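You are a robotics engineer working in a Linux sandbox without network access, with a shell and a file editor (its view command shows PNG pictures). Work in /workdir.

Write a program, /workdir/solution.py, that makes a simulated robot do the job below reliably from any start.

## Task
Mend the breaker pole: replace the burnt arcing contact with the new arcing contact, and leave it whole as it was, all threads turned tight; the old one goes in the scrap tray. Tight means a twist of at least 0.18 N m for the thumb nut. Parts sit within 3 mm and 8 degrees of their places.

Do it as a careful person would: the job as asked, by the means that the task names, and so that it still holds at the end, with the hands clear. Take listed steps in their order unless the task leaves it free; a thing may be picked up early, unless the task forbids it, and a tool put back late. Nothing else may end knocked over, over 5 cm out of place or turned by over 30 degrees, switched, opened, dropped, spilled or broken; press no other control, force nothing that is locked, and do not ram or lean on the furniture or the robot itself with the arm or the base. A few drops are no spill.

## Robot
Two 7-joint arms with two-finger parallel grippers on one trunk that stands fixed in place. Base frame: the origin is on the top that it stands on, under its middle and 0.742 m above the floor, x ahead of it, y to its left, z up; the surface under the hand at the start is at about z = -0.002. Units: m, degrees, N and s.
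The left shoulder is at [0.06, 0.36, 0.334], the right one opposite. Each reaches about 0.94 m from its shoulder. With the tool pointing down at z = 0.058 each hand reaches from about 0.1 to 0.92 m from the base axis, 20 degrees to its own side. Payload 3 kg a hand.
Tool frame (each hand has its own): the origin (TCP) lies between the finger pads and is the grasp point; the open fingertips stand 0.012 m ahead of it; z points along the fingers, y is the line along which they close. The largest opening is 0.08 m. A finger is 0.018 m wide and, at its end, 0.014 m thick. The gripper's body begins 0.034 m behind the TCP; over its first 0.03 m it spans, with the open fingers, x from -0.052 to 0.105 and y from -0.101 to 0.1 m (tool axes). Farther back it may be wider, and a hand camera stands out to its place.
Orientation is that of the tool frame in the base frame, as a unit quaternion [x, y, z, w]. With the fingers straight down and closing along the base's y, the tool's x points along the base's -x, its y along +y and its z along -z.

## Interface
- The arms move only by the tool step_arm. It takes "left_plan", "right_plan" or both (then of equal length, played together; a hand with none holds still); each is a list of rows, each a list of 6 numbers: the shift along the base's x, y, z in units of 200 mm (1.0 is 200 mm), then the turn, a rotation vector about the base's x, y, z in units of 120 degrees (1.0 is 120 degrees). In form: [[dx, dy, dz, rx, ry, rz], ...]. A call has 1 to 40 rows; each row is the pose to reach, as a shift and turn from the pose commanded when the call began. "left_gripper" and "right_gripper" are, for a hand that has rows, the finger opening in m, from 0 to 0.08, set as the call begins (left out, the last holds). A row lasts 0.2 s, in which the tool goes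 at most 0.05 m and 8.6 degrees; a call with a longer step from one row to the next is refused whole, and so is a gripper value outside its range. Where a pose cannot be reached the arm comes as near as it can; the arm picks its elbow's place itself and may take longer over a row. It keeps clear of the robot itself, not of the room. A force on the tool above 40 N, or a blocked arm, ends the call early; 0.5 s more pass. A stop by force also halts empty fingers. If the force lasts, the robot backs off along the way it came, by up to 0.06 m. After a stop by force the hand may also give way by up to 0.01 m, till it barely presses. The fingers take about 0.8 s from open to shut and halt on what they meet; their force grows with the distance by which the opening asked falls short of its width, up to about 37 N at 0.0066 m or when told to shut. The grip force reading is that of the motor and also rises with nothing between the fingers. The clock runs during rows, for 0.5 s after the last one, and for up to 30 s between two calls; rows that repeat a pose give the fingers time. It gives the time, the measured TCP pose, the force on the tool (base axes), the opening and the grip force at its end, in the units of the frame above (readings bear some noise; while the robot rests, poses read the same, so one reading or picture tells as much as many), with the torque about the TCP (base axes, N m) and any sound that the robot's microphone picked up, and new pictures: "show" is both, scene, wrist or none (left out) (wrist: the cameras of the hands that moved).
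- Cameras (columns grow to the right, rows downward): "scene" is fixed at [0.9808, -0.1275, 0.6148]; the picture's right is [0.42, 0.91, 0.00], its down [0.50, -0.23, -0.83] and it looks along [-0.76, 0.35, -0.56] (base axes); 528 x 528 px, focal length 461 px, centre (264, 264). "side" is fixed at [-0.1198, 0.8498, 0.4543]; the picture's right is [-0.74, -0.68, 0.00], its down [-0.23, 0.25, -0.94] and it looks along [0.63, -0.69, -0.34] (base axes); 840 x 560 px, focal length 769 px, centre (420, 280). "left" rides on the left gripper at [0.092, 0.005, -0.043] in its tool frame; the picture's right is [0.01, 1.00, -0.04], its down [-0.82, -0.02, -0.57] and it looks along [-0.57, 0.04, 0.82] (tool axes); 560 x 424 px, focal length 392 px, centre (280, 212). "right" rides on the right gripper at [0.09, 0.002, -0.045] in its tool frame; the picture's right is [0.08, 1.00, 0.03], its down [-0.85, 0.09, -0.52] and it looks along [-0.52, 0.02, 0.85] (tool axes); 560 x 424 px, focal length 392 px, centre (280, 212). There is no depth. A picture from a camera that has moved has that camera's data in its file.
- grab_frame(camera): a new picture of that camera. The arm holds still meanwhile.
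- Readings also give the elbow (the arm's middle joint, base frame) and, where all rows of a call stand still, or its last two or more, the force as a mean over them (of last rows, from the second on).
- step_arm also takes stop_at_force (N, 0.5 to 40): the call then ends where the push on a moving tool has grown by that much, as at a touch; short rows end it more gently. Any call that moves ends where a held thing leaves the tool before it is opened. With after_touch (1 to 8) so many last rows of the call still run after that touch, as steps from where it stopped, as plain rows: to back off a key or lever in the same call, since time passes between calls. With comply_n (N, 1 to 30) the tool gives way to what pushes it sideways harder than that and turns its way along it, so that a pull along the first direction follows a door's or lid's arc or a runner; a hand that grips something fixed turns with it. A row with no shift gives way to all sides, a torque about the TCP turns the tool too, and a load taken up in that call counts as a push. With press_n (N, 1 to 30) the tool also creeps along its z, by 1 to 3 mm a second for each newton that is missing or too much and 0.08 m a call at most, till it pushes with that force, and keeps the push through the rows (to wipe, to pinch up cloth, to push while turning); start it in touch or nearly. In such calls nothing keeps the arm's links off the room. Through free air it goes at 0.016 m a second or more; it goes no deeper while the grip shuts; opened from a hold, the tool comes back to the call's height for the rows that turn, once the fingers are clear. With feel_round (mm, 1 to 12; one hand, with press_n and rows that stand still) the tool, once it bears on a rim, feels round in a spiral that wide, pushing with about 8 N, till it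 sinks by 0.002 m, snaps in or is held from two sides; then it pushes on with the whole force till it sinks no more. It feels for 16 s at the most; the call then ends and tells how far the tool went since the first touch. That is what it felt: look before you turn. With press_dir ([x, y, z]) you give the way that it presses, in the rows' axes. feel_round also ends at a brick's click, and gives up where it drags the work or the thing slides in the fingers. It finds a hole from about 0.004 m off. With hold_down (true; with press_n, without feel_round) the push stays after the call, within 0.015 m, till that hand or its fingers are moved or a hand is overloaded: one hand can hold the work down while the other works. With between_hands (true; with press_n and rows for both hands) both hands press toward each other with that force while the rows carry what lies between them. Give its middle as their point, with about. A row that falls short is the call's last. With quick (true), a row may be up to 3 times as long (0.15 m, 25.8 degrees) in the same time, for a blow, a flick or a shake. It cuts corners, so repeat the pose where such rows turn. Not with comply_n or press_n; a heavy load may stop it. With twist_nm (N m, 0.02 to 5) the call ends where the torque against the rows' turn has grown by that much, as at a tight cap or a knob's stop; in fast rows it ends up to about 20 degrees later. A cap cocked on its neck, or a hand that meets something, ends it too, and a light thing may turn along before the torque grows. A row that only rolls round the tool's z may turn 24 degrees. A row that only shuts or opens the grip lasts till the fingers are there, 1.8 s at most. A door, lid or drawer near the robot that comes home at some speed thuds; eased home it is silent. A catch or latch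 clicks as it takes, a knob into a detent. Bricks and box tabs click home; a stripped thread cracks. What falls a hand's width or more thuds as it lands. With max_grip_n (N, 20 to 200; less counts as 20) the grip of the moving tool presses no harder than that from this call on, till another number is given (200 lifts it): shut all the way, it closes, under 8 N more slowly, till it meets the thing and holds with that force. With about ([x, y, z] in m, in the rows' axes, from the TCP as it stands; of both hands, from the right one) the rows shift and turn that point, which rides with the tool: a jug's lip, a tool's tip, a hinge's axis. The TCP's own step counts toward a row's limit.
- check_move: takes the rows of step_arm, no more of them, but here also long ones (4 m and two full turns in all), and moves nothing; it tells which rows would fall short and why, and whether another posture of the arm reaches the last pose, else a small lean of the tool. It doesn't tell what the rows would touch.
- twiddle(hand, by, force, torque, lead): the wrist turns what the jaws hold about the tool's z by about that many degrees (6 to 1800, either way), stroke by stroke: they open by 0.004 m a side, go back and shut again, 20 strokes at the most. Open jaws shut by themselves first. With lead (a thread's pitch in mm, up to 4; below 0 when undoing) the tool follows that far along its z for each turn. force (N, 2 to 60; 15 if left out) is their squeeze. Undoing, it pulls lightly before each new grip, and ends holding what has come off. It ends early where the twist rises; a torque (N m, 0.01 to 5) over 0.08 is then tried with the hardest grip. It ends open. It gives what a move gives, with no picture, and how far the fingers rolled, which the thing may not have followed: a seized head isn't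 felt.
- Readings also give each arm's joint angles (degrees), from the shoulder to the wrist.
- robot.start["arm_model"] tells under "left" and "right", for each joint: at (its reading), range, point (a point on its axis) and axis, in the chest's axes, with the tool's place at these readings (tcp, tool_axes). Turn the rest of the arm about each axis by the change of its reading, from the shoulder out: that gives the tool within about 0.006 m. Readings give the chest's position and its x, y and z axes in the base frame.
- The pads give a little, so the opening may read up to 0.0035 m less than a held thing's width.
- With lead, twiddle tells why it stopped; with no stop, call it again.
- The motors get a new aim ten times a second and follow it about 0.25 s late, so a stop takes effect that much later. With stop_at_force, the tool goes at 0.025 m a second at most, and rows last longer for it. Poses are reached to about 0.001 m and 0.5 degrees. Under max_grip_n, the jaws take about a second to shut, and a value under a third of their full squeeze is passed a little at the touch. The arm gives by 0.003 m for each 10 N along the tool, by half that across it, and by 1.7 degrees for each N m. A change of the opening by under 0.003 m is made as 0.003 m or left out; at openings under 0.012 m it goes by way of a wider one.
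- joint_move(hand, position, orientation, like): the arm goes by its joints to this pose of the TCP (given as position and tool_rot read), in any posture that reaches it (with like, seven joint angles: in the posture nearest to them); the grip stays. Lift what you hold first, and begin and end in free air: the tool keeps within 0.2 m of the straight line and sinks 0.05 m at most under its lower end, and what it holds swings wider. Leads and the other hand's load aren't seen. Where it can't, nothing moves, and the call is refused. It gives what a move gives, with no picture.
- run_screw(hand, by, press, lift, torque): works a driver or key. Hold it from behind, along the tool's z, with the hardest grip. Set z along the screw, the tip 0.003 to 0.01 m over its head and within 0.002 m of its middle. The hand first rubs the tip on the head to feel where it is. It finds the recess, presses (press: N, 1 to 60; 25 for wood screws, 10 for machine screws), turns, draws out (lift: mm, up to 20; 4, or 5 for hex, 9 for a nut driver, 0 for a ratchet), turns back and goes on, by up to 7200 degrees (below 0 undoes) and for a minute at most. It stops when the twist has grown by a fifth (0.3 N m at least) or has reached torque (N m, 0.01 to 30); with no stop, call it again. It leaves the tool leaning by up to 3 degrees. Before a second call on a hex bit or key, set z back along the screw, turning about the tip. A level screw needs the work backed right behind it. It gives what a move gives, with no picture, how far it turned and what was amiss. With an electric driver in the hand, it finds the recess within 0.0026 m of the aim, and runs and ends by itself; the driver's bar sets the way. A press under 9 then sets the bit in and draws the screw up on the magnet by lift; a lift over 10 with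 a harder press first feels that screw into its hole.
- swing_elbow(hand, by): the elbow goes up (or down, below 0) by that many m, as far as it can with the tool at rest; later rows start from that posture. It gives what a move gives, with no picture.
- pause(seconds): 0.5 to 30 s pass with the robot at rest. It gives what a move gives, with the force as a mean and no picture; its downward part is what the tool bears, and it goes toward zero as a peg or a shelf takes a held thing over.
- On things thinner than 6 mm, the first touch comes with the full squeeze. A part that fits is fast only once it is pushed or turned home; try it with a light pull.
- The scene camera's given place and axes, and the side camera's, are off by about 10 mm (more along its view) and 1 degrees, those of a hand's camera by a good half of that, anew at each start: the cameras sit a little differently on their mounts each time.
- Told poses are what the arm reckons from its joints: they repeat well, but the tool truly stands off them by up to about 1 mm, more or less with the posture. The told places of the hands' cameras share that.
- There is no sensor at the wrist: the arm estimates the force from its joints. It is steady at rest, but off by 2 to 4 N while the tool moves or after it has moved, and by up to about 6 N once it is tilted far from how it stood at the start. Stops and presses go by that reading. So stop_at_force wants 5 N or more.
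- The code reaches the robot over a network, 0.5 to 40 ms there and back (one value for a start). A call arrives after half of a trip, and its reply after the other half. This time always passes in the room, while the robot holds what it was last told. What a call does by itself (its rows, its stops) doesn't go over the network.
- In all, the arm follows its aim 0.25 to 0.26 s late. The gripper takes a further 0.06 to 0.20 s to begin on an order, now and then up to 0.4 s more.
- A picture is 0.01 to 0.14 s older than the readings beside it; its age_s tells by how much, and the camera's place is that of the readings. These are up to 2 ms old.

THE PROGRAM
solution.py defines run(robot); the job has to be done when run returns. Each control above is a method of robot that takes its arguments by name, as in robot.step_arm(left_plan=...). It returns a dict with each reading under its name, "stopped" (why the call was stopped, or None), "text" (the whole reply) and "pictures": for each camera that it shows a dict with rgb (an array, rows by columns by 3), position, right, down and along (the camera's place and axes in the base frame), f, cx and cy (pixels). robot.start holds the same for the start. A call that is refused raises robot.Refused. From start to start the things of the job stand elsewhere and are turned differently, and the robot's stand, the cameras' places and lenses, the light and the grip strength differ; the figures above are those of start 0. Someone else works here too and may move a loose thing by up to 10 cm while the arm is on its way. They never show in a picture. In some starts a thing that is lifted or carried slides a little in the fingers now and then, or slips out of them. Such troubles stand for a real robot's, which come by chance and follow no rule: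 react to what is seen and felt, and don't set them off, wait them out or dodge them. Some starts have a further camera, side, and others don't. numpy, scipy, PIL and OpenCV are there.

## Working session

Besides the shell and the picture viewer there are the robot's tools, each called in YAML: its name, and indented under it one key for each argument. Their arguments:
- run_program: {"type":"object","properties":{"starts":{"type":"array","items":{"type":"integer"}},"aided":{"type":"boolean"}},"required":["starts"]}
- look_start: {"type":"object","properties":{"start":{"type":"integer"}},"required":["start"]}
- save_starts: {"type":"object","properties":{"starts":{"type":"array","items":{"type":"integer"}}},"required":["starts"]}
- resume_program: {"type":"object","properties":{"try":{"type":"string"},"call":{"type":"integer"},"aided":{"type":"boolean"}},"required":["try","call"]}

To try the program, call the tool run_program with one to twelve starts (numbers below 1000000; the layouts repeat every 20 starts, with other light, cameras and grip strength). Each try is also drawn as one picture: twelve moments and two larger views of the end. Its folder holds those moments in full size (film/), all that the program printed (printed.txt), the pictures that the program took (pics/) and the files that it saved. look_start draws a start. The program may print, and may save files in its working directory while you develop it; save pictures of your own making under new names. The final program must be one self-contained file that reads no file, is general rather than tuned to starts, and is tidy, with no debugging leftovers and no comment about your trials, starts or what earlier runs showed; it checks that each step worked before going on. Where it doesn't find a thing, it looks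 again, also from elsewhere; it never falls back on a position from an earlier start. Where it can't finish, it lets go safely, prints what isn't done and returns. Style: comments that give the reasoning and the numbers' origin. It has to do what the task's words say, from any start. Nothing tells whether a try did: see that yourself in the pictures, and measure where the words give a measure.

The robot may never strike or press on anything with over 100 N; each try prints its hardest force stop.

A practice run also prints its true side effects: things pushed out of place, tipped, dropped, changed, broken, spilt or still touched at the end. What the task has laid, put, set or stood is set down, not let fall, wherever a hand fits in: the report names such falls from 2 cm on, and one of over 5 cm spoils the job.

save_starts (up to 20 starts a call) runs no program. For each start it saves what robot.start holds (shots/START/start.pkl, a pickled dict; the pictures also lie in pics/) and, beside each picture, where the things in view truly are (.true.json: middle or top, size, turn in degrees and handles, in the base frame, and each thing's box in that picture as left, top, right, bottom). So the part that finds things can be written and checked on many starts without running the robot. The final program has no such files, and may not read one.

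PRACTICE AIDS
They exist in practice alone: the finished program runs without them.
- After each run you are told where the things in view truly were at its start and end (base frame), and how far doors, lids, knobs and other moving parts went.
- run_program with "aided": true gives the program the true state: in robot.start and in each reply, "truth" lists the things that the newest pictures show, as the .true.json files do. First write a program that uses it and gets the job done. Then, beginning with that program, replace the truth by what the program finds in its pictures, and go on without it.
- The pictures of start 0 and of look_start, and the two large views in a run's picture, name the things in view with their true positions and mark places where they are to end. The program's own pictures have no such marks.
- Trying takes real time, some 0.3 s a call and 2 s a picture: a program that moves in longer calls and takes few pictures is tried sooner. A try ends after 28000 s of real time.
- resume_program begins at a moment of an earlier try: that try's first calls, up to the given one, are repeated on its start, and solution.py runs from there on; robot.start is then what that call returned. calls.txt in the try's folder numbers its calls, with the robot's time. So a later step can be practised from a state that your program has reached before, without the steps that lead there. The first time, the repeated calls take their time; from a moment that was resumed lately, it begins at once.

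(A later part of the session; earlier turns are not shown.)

```bash
cd /workdir && cat src/10_geom.py
```

```text
import contextlib
import copy
import itertools
from functools import cache, cached_property

import cv2
import numpy as np
from scipy.optimize import least_squares
from scipy.spatial.transform import Rotation

MM = 0.001
UP = np.array([0.0, 0.0, 1.0])


def turn(axis, degrees):
    return Rotation.from_euler(axis, degrees, degrees=True).as_matrix()


def spin(rotvec):
    return Rotation.from_rotvec(rotvec).as_matrix()


def wrap(degrees, period=360.0):
    return (degrees + period / 2) % period - period / 2


def ramp(value, zero, one):
    return np.clip((value - zero) / (one - zero), 0, 1)


def unit(v):
    return v / np.maximum(np.linalg.norm(v, axis=-1, keepdims=True), 1e-12)


def angle_between(a, b):
    return np.degrees(Rotation.from_matrix(a @ b.T).magnitude())


class Shape:
    """A thing's form in mm: solids that hide and collide, edges to match, spots of colour.

    The origin is the middle of its foot and y is its long side.
    """

    def __init__(self, repeat=180.0, rests=(), steady=28.0, slack=1.5):
        self.repeat = repeat  # upright, it looks the same after a turn by so many degrees
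        self.rests = [np.eye(3), *rests]  # the ways it can lie, upright first
        self.steady = steady  # let go at a tilt of up to so many degrees, it drops upright
        self.slack = slack  # pixels by which an edge may be off and still count as seen
        self.solids = []  # (low corner, high corner, round about z?)
        self.edges = np.zeros((0, 3, 3))  # point, direction, way to the darker side or zeros
        self.spots = []  # (point, colour)
        self.grips = []  # (point on its z axis, the TCP's height over it, yaw of the jaws, width)

    def line(self, a, b, step, dark=(0, 0, 0)):
        a, b = np.array(a, float), np.array(b, float)
        n = max(1, round(np.linalg.norm(b - a) / step))
        new = [(a + (b - a) * (i + 0.5) / n, unit(b - a), dark) for i in range(n)]
        self.edges = np.concatenate([self.edges, new])

    def circle(self, centre, radius, count, hole=False):
        for a in np.arange(count) * 2 * np.pi / count:
            out = np.array([np.cos(a), np.sin(a), 0])
            new = (centre + radius * out, np.cross(UP, out), -out * hole)
            self.edges = np.concatenate([self.edges, [new]])

    def patch(self, x, y, z, step, dark=False):
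        """A level rectangle that is printed on a face or cut into it."""
        for i, inward in ((0, 1), (1, -1)):
            self.line((x[i], y[0], z), (x[i], y[1], z), step, (inward * dark, 0, 0))
            self.line((x[0], y[i], z), (x[1], y[i], z), step, (0, inward * dark, 0))

    def outline(self, x, y, z, step):
        for level in z:
            self.patch(x, y, level, step)
        for a, b in itertools.product(x, y):
            self.line((a, b, z[0]), (a, b, z[1]), step)

    def box(self, x, y, z, step=None, drum=False):
        self.solids.append((*np.array([x, y, z], float).T, drum))
        if step:
            self.outline(x, y, z, step)

    @cached_property
    def skin(self):
        """Points all over its solids, at most 15 mm apart, to test for collisions."""
        points = []
        for low, high, drum in self.solids:
            ticks = [np.linspace(a, b, 2 + drum + int((b - a) / 15)) for a, b in zip(low, high)]
            grid = np.array(list(itertools.product(*ticks)))
            grid = grid[((grid == low) | (grid == high)).any(1)]
            if drum:
                axis = (low + high)[:2] / 2
                grid[:, :2] = axis + unit(grid[:, :2] - axis) * (high - low)[0] / 2
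            points.append(grid)
        return np.concatenate(points)

    @property
    def height(self):
        return max(high[2] for _, high, _ in self.solids)

    def paint(self, colour, xs, ys, zs):
        self.spots += [(p, colour) for p in itertools.product(xs, ys, zs)]


def about(half, middle=0.0):
    return middle - half, middle + half


class Pose:
    """A place and a turn; `a @ b` is b, given in a's frame, in the frame that a is given in."""

    def __init__(self, p, R):
        self.p, self.R = np.array(p, float), R

    def __matmul__(self, other):
        return other.moved(self.p + self.R @ other.p - other.p, self.R)

    def moved(self, shift=(0, 0, 0), R=np.eye(3)):
        new = copy.copy(self)
        new.p, new.R = self.p + shift, R @ self.R
        return new

    def raised(self, height):
        return self.moved(height * UP)

    @property
    def inverse(self):
        return Pose(-self.p @ self.R, self.R.T)

    @property
    def yaw(self):
        return np.degrees(np.arctan2(-self.R[0, 1], self.R[1, 1]))

    @property
    def tilt(self):
        return np.degrees(np.arccos(np.clip(self.R[2, 2], -1, 1)))


class Thing(Pose):
    """A shape at a pose."""

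    def __init__(self, shape, p, R, scale=1.0):
        super().__init__(p, R)
        self.shape, self.scale = shape, scale

    def at(self, points):
        return self.p + (np.asarray(points, float) * self.scale * MM) @ self.R.T

    def local(self, points):
        return (points - self.p) @ self.R / (self.scale * MM)

    def part(self, shape, point=(0, 0, 0)):
        """Another shape that sits at this point of it."""
        return Thing(shape, self.at(point), self.R, self.scale)

    def grown(self, factor):
        return Thing(self.shape, self.p, self.R, self.scale * factor)

    @property
    def skin(self):
        return self.at(self.shape.skin)

    @property
    def middle(self):
        """The middle of its edges: the point to look at."""
        return self.at(self.shape.edges[:, 0].mean(0))

    def twins(self):
        """Itself and the poses that it can't be told from; of a round thing, one each 30 degrees."""
        step = max(self.shape.repeat, 30)
        return [self.moved(R=spin(self.R[:, 2] * np.radians(a))) for a in np.arange(0, 360, step)]

    @property
    def flipped(self):
        """The thing on its head in the same place."""
        return Thing(self.shape, self.at(self.shape.height * UP), self.R @ turn("y", 180), self.scale)

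    def crossings(self, points, ends, grow):
        """For each solid, grown by so many mm: at which share of their length lines enter and leave it."""
        start = self.local(points)
        ray = self.local(ends) - start + 1e-9
        for low, high, drum in self.shape.solids:
            low, high = low - grow, high + grow
            a, b = (low - start) / ray, (high - start) / ray
            enter, leave = np.minimum(a, b).max(1), np.maximum(a, b).min(1)
            if drum:
                off, way = (start - (low + high) / 2)[:, :2], ray[:, :2]
                square = (way ** 2).sum(1)
                nearest = -(off * way).sum(1) / square
                room = ((high - low)[0] / 2) ** 2 - ((off + nearest[:, None] * way) ** 2).sum(1)
                half = np.sqrt(np.maximum(room, 0) / square)
                enter, leave = np.maximum(enter, nearest - half), np.minimum(leave, nearest + half)
            yield enter, leave

    def hides(self, points, eye, grow=-0.25):
        """Which points lie behind its solids; shrunk a little so that their own edges show."""
        return np.any([np.maximum(a, 0) < np.minimum(b, 1) for a, b in self.crossings(points, eye, grow)], 0)

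    def over(self, points, margin=0.0):
        """How far in m it stands above each point, when widened by the margin; -inf beside it."""
        grow = margin / (self.scale * MM) * np.sqrt(np.maximum(1 - self.R[2] ** 2, 0))
        return np.max([np.where(a < b, b, -np.inf) for a, b in self.crossings(points, points + UP, grow)], 0)


class View:
    """One picture with its camera. `mount` corrects the told camera pose, in its own axes."""

    def __init__(self, picture, mount, white, fingers):
        self.picture = picture
        self.told_eye = np.array(picture["position"], float)
        self.told_axes = np.array([picture[k] for k in ("right", "down", "along")], float).T
        self.f, self.centre = picture["f"], np.array([picture["cx"], picture["cy"]]) - 0.5
        self.remount(mount)
        self.rgb = cv2.GaussianBlur(np.float32(picture["rgb"]) / np.float32(white), (0, 0), 0.8)
        self.size = np.array(self.rgb.shape[1::-1])
        # Slopes relative to the local brightness read alike in dim and in bright light.
        level = cv2.GaussianBlur(self.rgb.mean(2), (0, 0), 8)[..., None] + 20
        self.slope = [cv2.Sobel(self.rgb, cv2.CV_32F, 1 - i, i) / 8 / level for i in (0, 1)]
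        self.fingers = fingers

    @cached_property
    def colours(self):
        """How much each pixel looks like each colour, 0 to 1, from the logs of channel ratios.

        Measured red/green and green/blue: keeper 0.2 and 1.5, copper 0.6 to 0.9 and 0.6 to 1.5,
        tray above 1 in red/green, benches up to 0.25 and 0.45.
        """
        r, g, b = np.log(self.rgb + 5).transpose(2, 0, 1)
        light = self.rgb.mean(2) / np.percentile(self.rgb.mean(2), 65)
        maps = {
            "yellow": ramp(g - b, 0.5, 0.8) * ramp(r - g, 0.5, 0.4),
            "copper": ramp(r - g, 0.22, 0.38) * ramp(g - b, 0.1, 0.25),
            "red": ramp(r - g, 0.5, 0.8),
            "grey": ramp(np.hypot(r - g, g - b), 0.35, 0.15) * ramp(light, 0.4, 0.6),
            "plain": ramp(r - g, 0.38, 0.22),
            "dark": ramp(light, 0.85, 0.6),
        }
        # Widened a little, since a spot on a face that is seen edge-on lies on the outline.
        return {name: cv2.dilate(share, np.ones((5, 5))) for name, share in maps.items()}

    @cached_property
    def strokes(self):
        """Eight maps, 0 to 1, of edges whose normals lie at 0, 22.5, ... degrees."""
        gx, gy = self.slope
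        xx, xy, yy = (gx * gx).mean(2), (gx * gy).mean(2), (gy * gy).mean(2)
        strength, twice = ramp(np.sqrt(xx + yy), 0.012, 0.05), np.arctan2(2 * xy, xx - yy)
        return [strength * ramp(np.cos(twice - k * np.pi / 4), 0.5, 0.9) for k in range(8)]

    def remount(self, mount):
        self.eye = self.told_eye + self.told_axes @ mount[:3]
        self.axes = self.told_axes @ spin(mount[3:])

    def project(self, points):
        q = (points - self.eye) @ self.axes
        return self.centre + self.f * q[..., :2] / np.maximum(q[..., 2:], 1e-3)

    def on_level(self, pixels, z):
        pixels = np.asarray(pixels, float)
        rays = np.concatenate([(pixels - self.centre) / self.f, np.ones_like(pixels[..., :1])], -1) @ self.axes.T
        return self.eye + rays * (z - self.eye[2]) / np.minimum(rays[..., 2:], -0.05)

    def shows(self, pixels, rim=3):
        return ((pixels > rim) & (pixels < self.size - 1 - rim)).all(-1)

    def open_to(self, points, things, grow=-0.25):
        """Which points are hidden neither by these things nor by the hand's own fingers."""
        free = ~self.fingers.hides(points, self.eye, grow=2)
        for thing in things:
            free &= ~thing.hides(points, self.eye, grow)
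        return free

    def edges_of(self, thing, others=()):
        """The edge samples in sight: points in the shape, pixels, normals, sign of the slope."""
        local, along, dark = thing.shape.edges.transpose(1, 0, 2)
        pixels = self.project(thing.at(local))
        keep = self.shows(pixels) & self.open_to(thing.at(local), [thing, *others])
        local, along, dark, pixels = local[keep], along[keep], dark[keep], pixels[keep]
        normals = unit(self.project(thing.at(local + 0.1 * along)) - pixels)[:, ::-1] * (1, -1)
        darker = ((self.project(thing.at(local + 0.1 * dark)) - pixels) * normals).sum(1)
        return local, pixels, normals, -np.sign(darker.round(6))

    def spots_of(self, thing, others=()):
        points = thing.at([p for p, _ in thing.shape.spots])
        keep = self.shows(self.project(points)) & self.open_to(points, [thing, *others])
        return points[keep], [colour for (_, colour), k in zip(thing.shape.spots, keep) if k]

    def colour_of(self, thing, colour):
        """The picture's RGB values at the spots of the thing that are of this colour."""
        points, colours = self.spots_of(thing)
        u, v = self.project(points[[c == colour for c in colours]]).round().astype(int).T
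        return self.rgb[v, u]

    def match(self, thing, reach, others=()):
        """For each edge sample the picture's edge within `reach` pixels across it."""
        local, pixels, normals, signs = self.edges_of(thing, others)
        if not len(local):
            return local, pixels, normals, signs
        steps = np.arange(-reach - 0.5, reach + 0.6, 0.5)
        slope = 0
        for side in (-1.2, 0, 1.2):
            line = pixels + side * normals[:, ::-1] * (1, -1)
            line = (line[:, None] + steps[:, None] * normals[:, None]).astype(np.float32)
            for i in (0, 1):
                read = cv2.remap(self.slope[i], line[..., 0], line[..., 1], cv2.INTER_CUBIC)
                slope = slope + read * normals[:, i, None, None] / 3
        strength = np.sqrt((slope ** 2).mean(2)) * (slope.sum(2) * signs[:, None] >= 0)
        before, here, after = strength[:, :-2], strength[:, 1:-1], strength[:, 2:]
        merit = np.sqrt(here) * (here >= before) * (here > after) * np.exp(-0.5 * (steps[1:-1] / reach) ** 2)
        best = np.arange(len(local)), merit.argmax(1)
        bend = np.minimum(before[best] - 2 * here[best] + after[best], -1e-9)
        offset = steps[1:-1][best[1]] + np.clip(0.25 * (before[best] - after[best]) / bend, -0.5, 0.5)
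        # The bare bench's grain gives slopes up to about 0.008; real edges 0.02 and more.
        weight = ramp(here[best], 0.008, 0.028) * (merit[best] > 0)
        return local, pixels + offset[:, None] * normals, normals, weight

    def support(self, thing, others=(), least=0.35):
        """0 to 1: the share of its edges that the picture shows in place, times that of its colours.
        It is 0 unless at `least` that share of its near side is in sight."""
        local, _, _, weight = self.match(thing, thing.shape.slack, others)
        points, colours = self.spots_of(thing, others)
        facing = (~thing.hides(thing.at(thing.shape.edges[:, 0]), self.eye)).sum()
        if len(local) <= least * facing:
            return 0.0
        spots = self.project(points).round().astype(int)
        return np.sqrt(weight).mean() * np.mean([self.colours[c][v, u] for c, (u, v) in zip(colours, spots)] or [0.8])

    def busy(self, points, reach):
        """Which of these points have a clear edge within `reach` pixels; the bare bench has none."""
        edges = cv2.dilate(cv2.blur(np.max(self.strokes, 0), (3, 3)), np.ones((2 * reach + 1,) * 2))
        pixels = self.project(points)
        u, v = np.clip(pixels.round(), 0, self.size - 1).astype(int).T
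        return self.shows(pixels) & (edges[v, u] > 0.5)


def fit(arrange, x, spread, reaches, extra=None):
    """Fit parameters so that model edges lie on picture edges.

    arrange(x) gives (view, thing, things that may hide it) for each sighting; `spread` is how far
    each parameter may plausibly stray from its first value. The search narrows along `reaches`.
    """
    first, spread = np.array(x, float), np.array(spread, float)
    step = np.zeros(len(first))
    for reach in reaches:
        found = [view.match(thing, reach, others) for view, thing, others in arrange(first + step * spread)]

        def misfit(step):
            x = first + step * spread
            parts = [step] if extra is None else [step, extra(x)]
            for (view, thing, _), (local, pixels, normals, weight) in zip(arrange(x), found):
                off = ((view.project(thing.at(local)) - pixels) * normals).sum(1)
                parts.append(weight * off / (1 + (off / (0.25 * reach)) ** 2) ** 0.4)
            return np.concatenate(parts)

        step = least_squares(misfit, step, method="lm", max_nfev=8 * (len(step) + 1), xtol=1e-4, ftol=1e-4).x
    arrange(first + step * spread)
    return first + step * spread


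def refine(views, thing, others=(), reaches=(5, 3, 2), slide=0.01, rise=0.0, grow=0.0, lean=0.0):
    """The thing shifted and turned on its support till its edges match. Place, height, size and
    lean are free as far as `slide` and `rise` (m), `grow` (share) and `lean` (degrees) allow."""
    def placed(x):
        return thing.moved(x[:3], spin(np.radians(x[3:6]))).grown(1 + x[6])

    spread = np.maximum([slide, slide, rise, lean, lean, 10, grow], 1e-7)
    return placed(fit(lambda x: [(view, placed(x), others) for view in views], np.zeros(7), spread, reaches))


def disc(radius, step):
    grid = np.mgrid[-radius:radius + step / 2:step, -radius:radius + step / 2:step, 0:1].reshape(3, -1).T
    return grid[np.linalg.norm(grid, axis=1) <= radius]


def search(view, guesses, shifts, step, others=(), tries=8, **freedom):
    """Try each guess at each of the shifts, which lie `step` apart, and refine the likeliest few.

    Gives a list of (support, thing).
    """
    middles = guesses[0].middle + shifts
    inside = view.shows(view.project(middles))
    middles, shifts = middles[inside], shifts[inside]
    if not len(shifts):
        return []
    # Edges are widened by half a grid step, so that no pose between two grid points is missed.
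    width = 2 * max(1, round(0.5 * step * view.f / np.linalg.norm(middles - view.eye, axis=1).mean())) + 1
    maps = [cv2.blur(cv2.dilate(m, np.ones((width, width))), (3, 3)) for m in view.strokes]
    maps, names = np.stack(maps + list(view.colours.values())), list(view.colours)
    # Which edges face the camera changes slowly, so it is worked out once for each 9 cm cell.
    cells = np.unique((shifts[:, :2] / 0.09).round(), axis=0, return_inverse=True)[1].ravel()
    ranked = []
    for cell, guess in itertools.product(range(cells.max() + 1), guesses):
        some = shifts[cells == cell]
        there = guess.moved(some.mean(0))
        local, _, normals, _ = view.edges_of(there)
        spots, colours = view.spots_of(there)
        if len(local) < 0.15 * len(guess.shape.edges) or not colours:
            continue
        thin = slice(None, None, 1 + len(local) // 70)
        layers = (np.arctan2(normals[thin, 1], normals[thin, 0]) * 8 / np.pi).round().astype(int) % 8
        pixels = view.project(np.concatenate([there.at(local[thin]), spots]) + (some - some.mean(0))[:, None])
        u, v = np.clip(pixels.round(), 0, view.size - 1).astype(int).transpose(2, 0, 1)
        hits = maps[np.r_[layers, [8 + names.index(c) for c in colours]], v, u] * view.shows(pixels)
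        score = hits[:, :len(layers)].mean(1) * hits[:, len(layers):].mean(1)
        ranked.append((score.max(), guess.moved(some[score.argmax()])))
    ranked.sort(key=lambda entry: -entry[0])
    reaches = (width / 2 + 3, width / 4 + 2, 2.5, 2)
    found = [refine([view], thing, others, reaches, **freedom) for score, thing in ranked[:tries] if score > 0.1]
    return [(view.support(thing, others), thing) for thing in found]


def best(*sightings):
    return max(itertools.chain(*sightings), key=lambda sighting: sighting[0], default=(0.0, None))


def laid(shape, R, scale):
    """A thing that is turned so, with its middle over the origin and its lowest point at z = 0."""
    thing = Thing(shape, (0, 0, 0), R, scale)
    return thing.moved(-np.r_[thing.middle[:2], thing.skin[:, 2].min()])


def lying(shape, scale, rests):
    """Guesses of a shape that lies in these ways, at each 15 degrees of yaw that look different."""
    return [laid(shape, turn("z", yaw) @ rest, scale)
            for rest in rests for yaw in np.arange(0, shape.repeat if abs(rest[2, 2]) > 0.99 else 360, 15)]


def calibrate(views, pole, top):
    """Fit a hand camera's mount and the pole's pose and size together to pictures of the pole.

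    The told mount is off by up to about 13 mm and 1 degree, far more than the fits allow. Views
    from several sides separate that error from the pole's place; `top`, the height of the hood as
    felt, fixes the rest. Gives the mount, the pole and the views that agree with both.
    """
    sightings = []
    for view in views:
        guesses = [pole.moved(z * UP, turn("z", yaw)) for z in np.arange(-24, 25, 6) * MM for yaw in (-2, 2)]
        support, seen = best(search(view, guesses, disc(0.04, 0.002), 0.002, tries=4, rise=0.01, lean=2))
        if support > 0.5:
            local, pixels, _, _ = view.edges_of(seen)
            sightings.append((view, local, pixels))

    def arrange(x):
        for view, _, _ in sightings:
            view.remount(x[:6])
        there = placed(x)
        return [(view, there, ()) for view, _, _ in sightings]

    def placed(x):
        return pole.moved(x[6:9], turn("z", x[9])).grown(1 + x[10])

    def felt(x):
        return [(placed(x).at((0, 0, pole.shape.height))[2] - top) / (0.02 * MM)]

    def misfit(step):
        pairs = zip(arrange(step * spread), sightings)
        off = [(view.project(there.at(local)) - pixels).ravel() for (view, there, _), (_, local, pixels) in pairs]
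        return np.concatenate([step, felt(step * spread), *off])

    spread = np.array([0.01] * 3 + [0.02] * 3 + [0.02] * 3 + [3, 0.05])
    first = least_squares(misfit, np.zeros(11)).x * spread
    x = fit(arrange, first, spread, (4, 2.5, 1.5), felt)
    return x[:6], placed(x), [view for view, _, _ in sightings if view.support(placed(x)) > 0.5]
```

```bash
cd /workdir && cat src/20_shapes.py src/30_arm.py
```

```text
# The things' forms, measured from hand-camera pictures, in mm for a hood 160 mm long. The pole and
# all its parts share one scale, which is measured anew each time.
BODY_TOP, SOCKET_FLOOR, EAR_TOP, STUD_TOP, HOOD_TOP = 50, 36, 57, 73, 114
STUD_Y = 68
BENCH_BACK, BENCH_SIDE = 375, 650  # from the pole to the bench's edges; these don't scale


def body_shape():
    shape = Shape(360)
    shape.box(about(35), about(85), (0, BODY_TOP))
    shape.patch(about(35), about(85), BODY_TOP, 8)
    shape.box(about(27), about(109), (0, 9))  # feet and bolts
    for side in (-1, 1):
        shape.box((35, 77), about(17, 40 * side), (0, 30))  # copper lugs
        shape.patch((30, 77), about(17, 40 * side), 30, 8)
        shape.circle(np.array([63, 40 * side, 30]), 5.3, 12, hole=True)
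        shape.box(about(3), about(3, STUD_Y * side), (BODY_TOP, STUD_TOP), drum=True)
        shape.circle(np.array([0, STUD_Y * side, STUD_TOP]), 2.7, 10)
    shape.paint("copper", (55, 71), (-51, -29, 29, 51), [30])
    shape.paint("dark", about(26), (-72, -48, 48, 72), [BODY_TOP])
    return shape


def hood_shape(shape=None, foot=0):
    shape = shape or Shape(rests=[turn("y", 90), turn("y", 180)])
    top, ear = foot + 64, foot + 7
    shape.box(about(27), about(30), (foot, top))
    shape.box(about(16), about(80), (foot, ear))
    shape.patch(about(26.4), about(29.7), top, 9)  # a little inside the box: the rim is rounded
    shape.patch(about(16), about(80), ear, 8)
    for slot in range(-3, 4):
        shape.patch(about(20.9), about(1.7, 7 * slot), top, 12, dark=True)
    for side in (-1, 1):
        for level, way in ((44, 1), (52, -1)):  # the red stripe
            shape.line((27 * side, -27, foot + level), (27 * side, 27, foot + level), 9, way * UP)
        for y in about(30):
            shape.line((27 * side, y, foot), (27 * side, y, top - 8), 14)
    if not foot:  # off the pole, its holes and its underside can show
        for y, level in itertools.product(about(STUD_Y), (0, ear)):
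            shape.circle(np.array([0, y, level]), 3.3, 12, hole=True)
        for side in (-1, 1):
            shape.line((27 * side, -30, 0), (27 * side, 30, 0), 9)
            shape.line((-16, 80 * side, 0), (16, 80 * side, 0), 8)
            for x in about(16):
                shape.line((x, 30 * side, 0), (x, 80 * side, 0), 8)
        shape.patch(about(23), about(26), 0, 7, dark=True)
        shape.paint("grey", about(8), about(47), [0])
    shape.paint("grey", about(23.5), about(26), [top])
    shape.paint("grey", about(8), about(47), [ear])
    shape.paint("red", about(27), about(15), [foot + 48])
    shape.grips = [(42, 6, 0, 60), (42, 6, 90, 54)]
    return shape


def nut_shape():
    # It can also rest on the rims of its collar and its head, on the head's side, and on its top.
    shape = Shape(1, rests=[turn("y", degrees) for degrees in (40, 90, 180)], steady=20)
    shape.box(about(7), about(7), (0, 5), drum=True)
    shape.box(about(13), about(13), (5, 16), drum=True)
    shape.circle(0 * UP, 7, 14)
    shape.circle(5 * UP, 12.9, 24)
    shape.circle(16 * UP, 12.9, 24)
    for level in (0, 16):
        shape.circle(level * UP, 3.3, 16, hole=True)
    shape.paint("grey", about(7), about(7), (5, 16))
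    shape.grips = [(13, 5.5, 0, 26)]
    return shape


def keeper_shape():
    shape = Shape(rests=[turn("y", 90), turn("x", 90)])
    shape.box(about(15), about(20), (0, 14), 5)
    for level in (0, 14):
        shape.patch(about(5.6), about(8.6), level, 4, dark=True)
    shape.paint("yellow", about(10), about(14), (0, 14))
    shape.paint("yellow", about(15), about(10), [7])
    shape.paint("yellow", about(7), about(20), [7])
    shape.grips = [(11, 4.5, 0, 40), (11, 4.5, 90, 30)]
    return shape


def contact_shape(stem, tip):
    # On its side it rests on the foot's edge and the stem's end, 6 or 8 degrees past level.
    # Standing, it topples at about 22 degrees.
    shape = Shape(rests=[turn("y", 96), turn("x", 98)], steady=14)
    shape.box(about(8), about(12), (0, 14), 4.5)
    shape.box(about(5), about(8), (14, 43))
    shape.box(about(3.5), about(6.5), (43, 48))
    shape.patch(about(5), about(8), 35, 3.5)
    shape.patch(about(3.5), about(6.5), 48, 3.5)
    for x, y in itertools.product(about(5), about(8)):
        shape.line((x, y, 14), (x, y, 43), 5)
    shape.paint(stem, about(8), about(6), [7])
    shape.paint(stem, [0], about(12), [7])
    shape.paint(stem, about(4), about(10), [14])
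    shape.paint(tip, [0], [0], [48])
    for colour, levels in ((stem, (20, 29)), (tip, [40])):
        shape.paint(colour, about(5), [0], levels)
        shape.paint(colour, [0], about(8), levels)
    shape.grips = [(36, 3, 0, 16), (36, 3, 90, 10), (7, 3, 0, 24), (7, 3, 90, 16)]
    return shape


def tray_shape():
    shape = Shape(slack=5)  # its rim is rounded, and nothing else is this red
    shape.box(about(48), about(62.5), (0, 4))
    for side in (-1, 1):
        shape.box(about(2, 46 * side), about(62.5), (0, 30))
        shape.box(about(48), about(2, 60.5 * side), (0, 30))
        shape.line((48 * side, -50, 30), (48 * side, 50, 30), 8)
        shape.line((-36, 62.5 * side, 30), (36, 62.5 * side, 30), 8)
    shape.paint("red", (-38, 0, 38), (-52, -20, 20, 52), [31])
    return shape


def leaflet_shape():
    """The sheet on its stand; here x runs up the sheet from its foot and z out of it."""
    shape = Shape(360)
    shape.box((0, 285), about(200), (-150, 0))
    shape.line((0, -199, 0), (0, 199, 0), 14)
    for y in about(199):
        shape.line((0, y, 0), (130, y, 0), 14)
    shape.patch((27, 67), (-168, -69), 0, 12, dark=True)  # the drawing of the pole from above
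    shape.paint("dark", (32, 62), (-155, -82), [0])
    shape.paint("dark", [45], (0, 20, 60), [0])
    shape.paint("grey", (14, 100), (-175, -58, 85, 180), [0])
    shape.paint("copper", [76], (-142, -95), [0])
    return shape


def stands_shape():
    """The feet of the arms and of the mast, in the base frame; of the rest the arms keep clear themselves."""
    shape = Shape(360)
    for y in about(360):
        shape.box((-120, 165), about(115, y), (0, 10))
        shape.box((-120, 140), about(90, y), (0, 60))
    shape.box(about(65), about(65), (0, 60), drum=True)
    return shape


def upstand_shape():
    """The board along the bench's far edge, seen from the pole, which is bolted to the bench's middle."""
    shape = Shape(360)
    shape.box((BENCH_BACK, 600), about(BENCH_SIDE), (0, 170))
    return shape


@cache
def fingers_shape(opening):
    """The fingers in the tool frame."""
    shape = Shape()
    for side in (-1, 1):
        shape.box(about(9), about(7, side * (opening / MM / 2 + 7)), (-10, 12))
        shape.box(about(11), about(13, side * (opening / MM / 2 + 14)), (-38, -4))
    return shape


def palm_shape():
    """The rest of the hand in the tool frame: its body, the block on its back, camera and flange."""
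    shape = Shape(360)
    shape.box(about(20), about(101), (-45, -34))
    shape.box(about(32), about(101), (-105, -45))
    shape.box((-52, -32), about(25), (-89, -45))
    shape.box((20, 105), about(25), (-78, -34))
    shape.box(about(55), about(55), (-160, -135), drum=True)
    return shape


BODY, HOOD, NUT, KEEPER = body_shape(), hood_shape(), nut_shape(), keeper_shape()
CLOSED_POLE = hood_shape(body_shape(), BODY_TOP)
NEW_CONTACT, BURNT_CONTACT = contact_shape("copper", "plain"), contact_shape("dark", "dark")
TRAY, LEAFLET, UPSTAND, STANDS, PALM = tray_shape(), leaflet_shape(), upstand_shape(), stands_shape(), palm_shape()
LEAFLET_LEAN = turn("y", -60)
WRIST = 0.07 * unit(np.array(list(itertools.product((-1, 0, 1), repeat=3))))  # a ball round the sixth joint


DOWN = turn("y", 180)
TIP = 12.4 * MM  # shut fingertips touch this far ahead of the TCP
WIDE = 0.08


class Mishap(Exception):
    """A step went wrong in a way that another try may mend."""


class Slip(Mishap):
    """The thing in the hand has left the fingers."""


class Stuck(Exception):
    """The job can't be finished."""


def hand_pose(p, yaw=0.0, pitch=0.0):
    """Fingers down; at a pitch of about 30 degrees it is the camera that looks straight down."""
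    return Pose(p, turn("z", yaw) @ turn("y", pitch) @ DOWN)


def backed(pose, distance):
    return pose.moved(-distance * pose.R[:, 2])


class Bench(dict):
    """The things that are known to stand on the bench, by name."""

    level = 0.0

    def others(self, *names):
        return [thing for name, thing in self.items() if name not in names]

    def over(self, points, margin=0.0, but=()):
        """How far each point has to rise to be above the bench and all that is within the margin."""
        return np.max([self.level - points[:, 2], *(t.over(points, margin) for t in self.others(*but))], 0)

    def covers(self, points):
        """Which points lie over the bench. Round it stand posts, a sign and a partition."""
        x, y, _ = self["upstand"].local(points).T
        return (x < BENCH_BACK) & (abs(y) < BENCH_SIDE)


class Arm:
    def __init__(self, robot, name, bench):
        self.robot, self.name, self.bench = robot, name, bench
        self.side = 1 if name == "left" else -1
        self.shoulder = np.array([0.06, 0.36 * self.side])
        self.mount, self.white = np.zeros(6), np.ones(3)
        self.pole = None  # where this arm, with its own small errors, finds the pole
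        self.held = None  # the thing between the fingers, in the tool frame
        self.width = 0.0  # the opening when it was taken
        self.snapped = False  # whether a catch has been heard
        self.read(robot.start)
        self.aim = self.pose  # rows count from the commanded pose, which a load parts from the true one

    def read(self, reply):
        self.pose = Pose(reply[self.name + "_position"], Rotation.from_quat(reply[self.name + "_tool_rot"]).as_matrix())
        self.opening, self.force = reply[self.name + "_opening"], np.array(reply[self.name + "_ft_force"])
        self.stopped, self.text = reply.get("stopped") or "", reply.get("text", "")
        self.snapped |= "snap" in self.text

    @property
    def load(self):
        """A list of what it holds, in the base frame."""
        return [] if self.held is None else [self.pose @ self.held]

    def skin(self, pose, opening):
        """Points all over the hand and wrist at this pose. The sixth joint lies 0.21 m behind the
        TCP and 0.088 m off the tool's axis, toward the arm."""
        inward = np.r_[self.shoulder - pose.p[:2], 0] @ pose.R * (1, 1, 0)
        hand = np.concatenate([PALM.skin, fingers_shape(round(opening, 3)).skin]) * MM
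        return pose.p + np.concatenate([hand, WRIST + 0.088 * unit(inward) - 0.21 * UP]) @ pose.R.T

    def look(self):
        picture = self.robot.grab_frame(camera=self.name)["pictures"][self.name]
        fingers = Thing(fingers_shape(round(self.opening, 3)), self.pose.p, self.pose.R)
        return View(picture, self.mount, self.white, fingers)

    def rows(self, poses):
        rows, turned = [], np.zeros(3)
        for pose in poses:
            short = Rotation.from_matrix(pose.R @ self.aim.R.T).as_rotvec(degrees=True)
            turned = min((short, short - 360 * unit(short)), key=lambda v: np.linalg.norm(v - turned))
            rows.append(np.r_[(pose.p - self.aim.p) / 0.2, turned / 120].tolist())
        return {self.name + "_plan": rows}

    def play(self, poses, opening=None, **options):
        """Go through the poses, one a row. Tells whether it got to the end without a stop."""
        if opening is not None:
            options[self.name + "_gripper"] = float(min(opening, WIDE))
        for i in range(0, len(poses), 20):  # 20 rows turn by less than half a turn
            try:
                self.read(self.robot.step_arm(**self.rows(poses[i:i + 20]), **options))
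            except self.robot.Refused as refusal:
                raise Mishap(f"a move was refused: {refusal}") from refusal
            self.aim = self.pose if self.stopped or "out of reach" in self.text else poses[i:i + 20][-1]
            if self.held is not None and ("left the tool" in self.stopped or self.opening < self.width - 4 * MM):
                raise Slip("it slipped out of the fingers")
            if self.stopped:
                return False
        return True

    def toward(self, pose, step, degrees):
        shift, turned = pose.p - self.aim.p, Rotation.from_matrix(pose.R @ self.aim.R.T).as_rotvec()
        count = int(max(np.linalg.norm(shift) / step, np.degrees(np.linalg.norm(turned)) / degrees)) + 1
        return [self.aim.moved(shift * t, spin(turned * t)) for t in np.arange(1, count + 1) / count]

    def line(self, pose, step=0.03, rest=0, **options):
        return self.play(self.toward(pose, step, 8.4) + [pose] * rest, **options)

    def stroke(self, opening, pose):
        """Shut or open the fingers, in a row of its own that waits for them, then roll to the pose."""
        self.play([self.aim, *self.toward(pose, 0.01, 18)], opening)

    def grip(self, opening):
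        """A stop by force takes back the order to the fingers, so it is given till a call runs through."""
        if not any(self.play([self.aim], opening) for _ in range(4)):
            raise Mishap("the fingers are stopped each time")

    def touch(self, pose, step=1.5 * MM):
        """Go slowly toward the pose; tells whether something was in the way. The force reading
        wanders by up to 4 N, so 7 N is the lightest touch that is sure."""
        return not self.line(pose, step, rest=1, stop_at_force=7)

    def settle(self, pose):
        """In free air: joint friction leaves the tool up to 1 mm off, and nudges take most of that away."""
        for _ in range(4):
            if np.linalg.norm((pose.p - self.pose.p)[:2]) < 0.35 * MM and angle_between(pose.R, self.pose.R) < 0.3:
                break
            self.aim = self.pose
            self.line(pose, rest=1)

    def roll(self, pose):
        """The middle of the yaws that the wrist covers at this place, and the pose's yaw from that."""
        x, y = pose.p[:2] - self.shoulder
        middle = np.degrees(np.arctan2(y, x)) - 45 * self.side
        return middle, wrap(pose.yaw - middle)

    def strain(self, pose):
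        """0 well within reach, 1 at its limit. The wrist, 0.21 m behind the TCP, gets from 0.30 to
        0.78 m from its shoulder, to 0.175 m from the other one, rolls 164 degrees each way
        and leans by 40 degrees toward the shoulder."""
        wrist = (pose.p - 0.21 * pose.R[:, 2])[:2]
        own, other = np.linalg.norm(wrist - self.shoulder * [(1, 1), (1, -1)], axis=1)
        lean = np.degrees(np.arcsin(pose.R[:2, 2] @ unit(wrist - self.shoulder)))
        return max(0, (0.35 - own) / 0.06, (own - 0.73) / 0.06, (0.26 - other) / 0.085,
                   (abs(self.roll(pose)[1]) - 135) / 25, (lean - 20) / 20)

    def above(self, pose):
        """The pose raised till it is safe at speed: 15 mm from all that is known, and above the
        tallest loose thing, wherever someone may have put it."""
        points = np.concatenate([self.skin(pose, self.opening), *([(pose @ self.held).skin] if self.held else [])])
        known, unknown = self.bench.over(points, 0.015).max() + 0.015, self.bench.level + 0.08 - points[:, 2].min()
        return pose.raised(max(known, unknown, 0))

    def across(self, start, end):
        """Poses from start to end, bent round the shoulder and turning the way that the wrist allows."""
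        yaws = np.array([sum(self.roll(pose)) for pose in (start, end)])
        leans = np.array([Rotation.from_matrix(turn("z", -q.yaw) @ q.R @ DOWN).as_rotvec() for q in (start, end)])
        degrees = abs(yaws[1] - yaws[0]) + np.degrees(np.linalg.norm(leans[1] - leans[0]))
        count = int(max(np.linalg.norm(end.p - start.p) / 0.025, degrees / 8)) + 1
        nearest = min(0.34, *(np.linalg.norm(pose.p[:2] - self.shoulder) for pose in (start, end)))
        poses = []
        for t in np.arange(count + 1) / count:
            share = np.array([1 - t, t])
            p = share @ [start.p, end.p]
            p[:2] = self.shoulder + unit(p[:2] - self.shoulder) * max(np.linalg.norm(p[:2] - self.shoulder), nearest)
            poses.append(Pose(p, turn("z", share @ yaws) @ spin(share @ leans) @ DOWN))
        return poses

    def route(self, start, end):
        """The way from above the start to above the end, as low as is safe."""
        poses = self.across(self.above(start), self.above(end))
        needed = np.array([self.above(pose).p[2] for pose in poses])
        # It is up one row before an obstacle, and climbs by no more than 25 mm a row.
        apart = abs(np.arange(len(poses)) - np.arange(len(poses))[:, None])
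        heights = (needed - 0.025 * np.maximum(apart - 1, 0)).max(1)
        return [pose.raised(height - pose.p[2]) for pose, height in zip(poses, heights)]

    def reaches(self, *stops):
        poses = []
        for start, end in zip((self.aim, *stops), stops):
            route = self.route(start, end)
            poses += [*route[:-1:len(route) // 8 + 1], route[-1], end]
        try:
            return "fall short" not in self.robot.check_move(**self.rows(poses))["text"]
        except self.robot.Refused:
            return False

    def travel(self, pose, opening=None):
        """Up, across and down to the pose; the last part, among the things, gently."""
        self.aim = self.pose
        if opening is not None and abs(min(opening, WIDE) - self.opening) > 2 * MM:
            self.line(self.above(self.aim))
            self.grip(opening)
        route = self.route(self.aim, pose)
        low = self.above(pose)
        if not (self.line(route[0]) and self.play(self.toward(route[1], 0.045, 8.5) + route[2:])
                and self.near(route[-1], 0.015)):
            raise Mishap(f"the {self.name} arm didn't get across")
        self.line(low, rest=2)
        if low.p[2] > pose.p[2] and self.near(low, 0.015):
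            self.touch(pose, 4 * MM)
        if not self.near(pose, 0.015):
            raise Mishap(f"the {self.name} arm didn't get down")

    def near(self, pose, distance):
        return np.linalg.norm(pose.p - self.pose.p) < distance and angle_between(pose.R, self.pose.R) < 5
```

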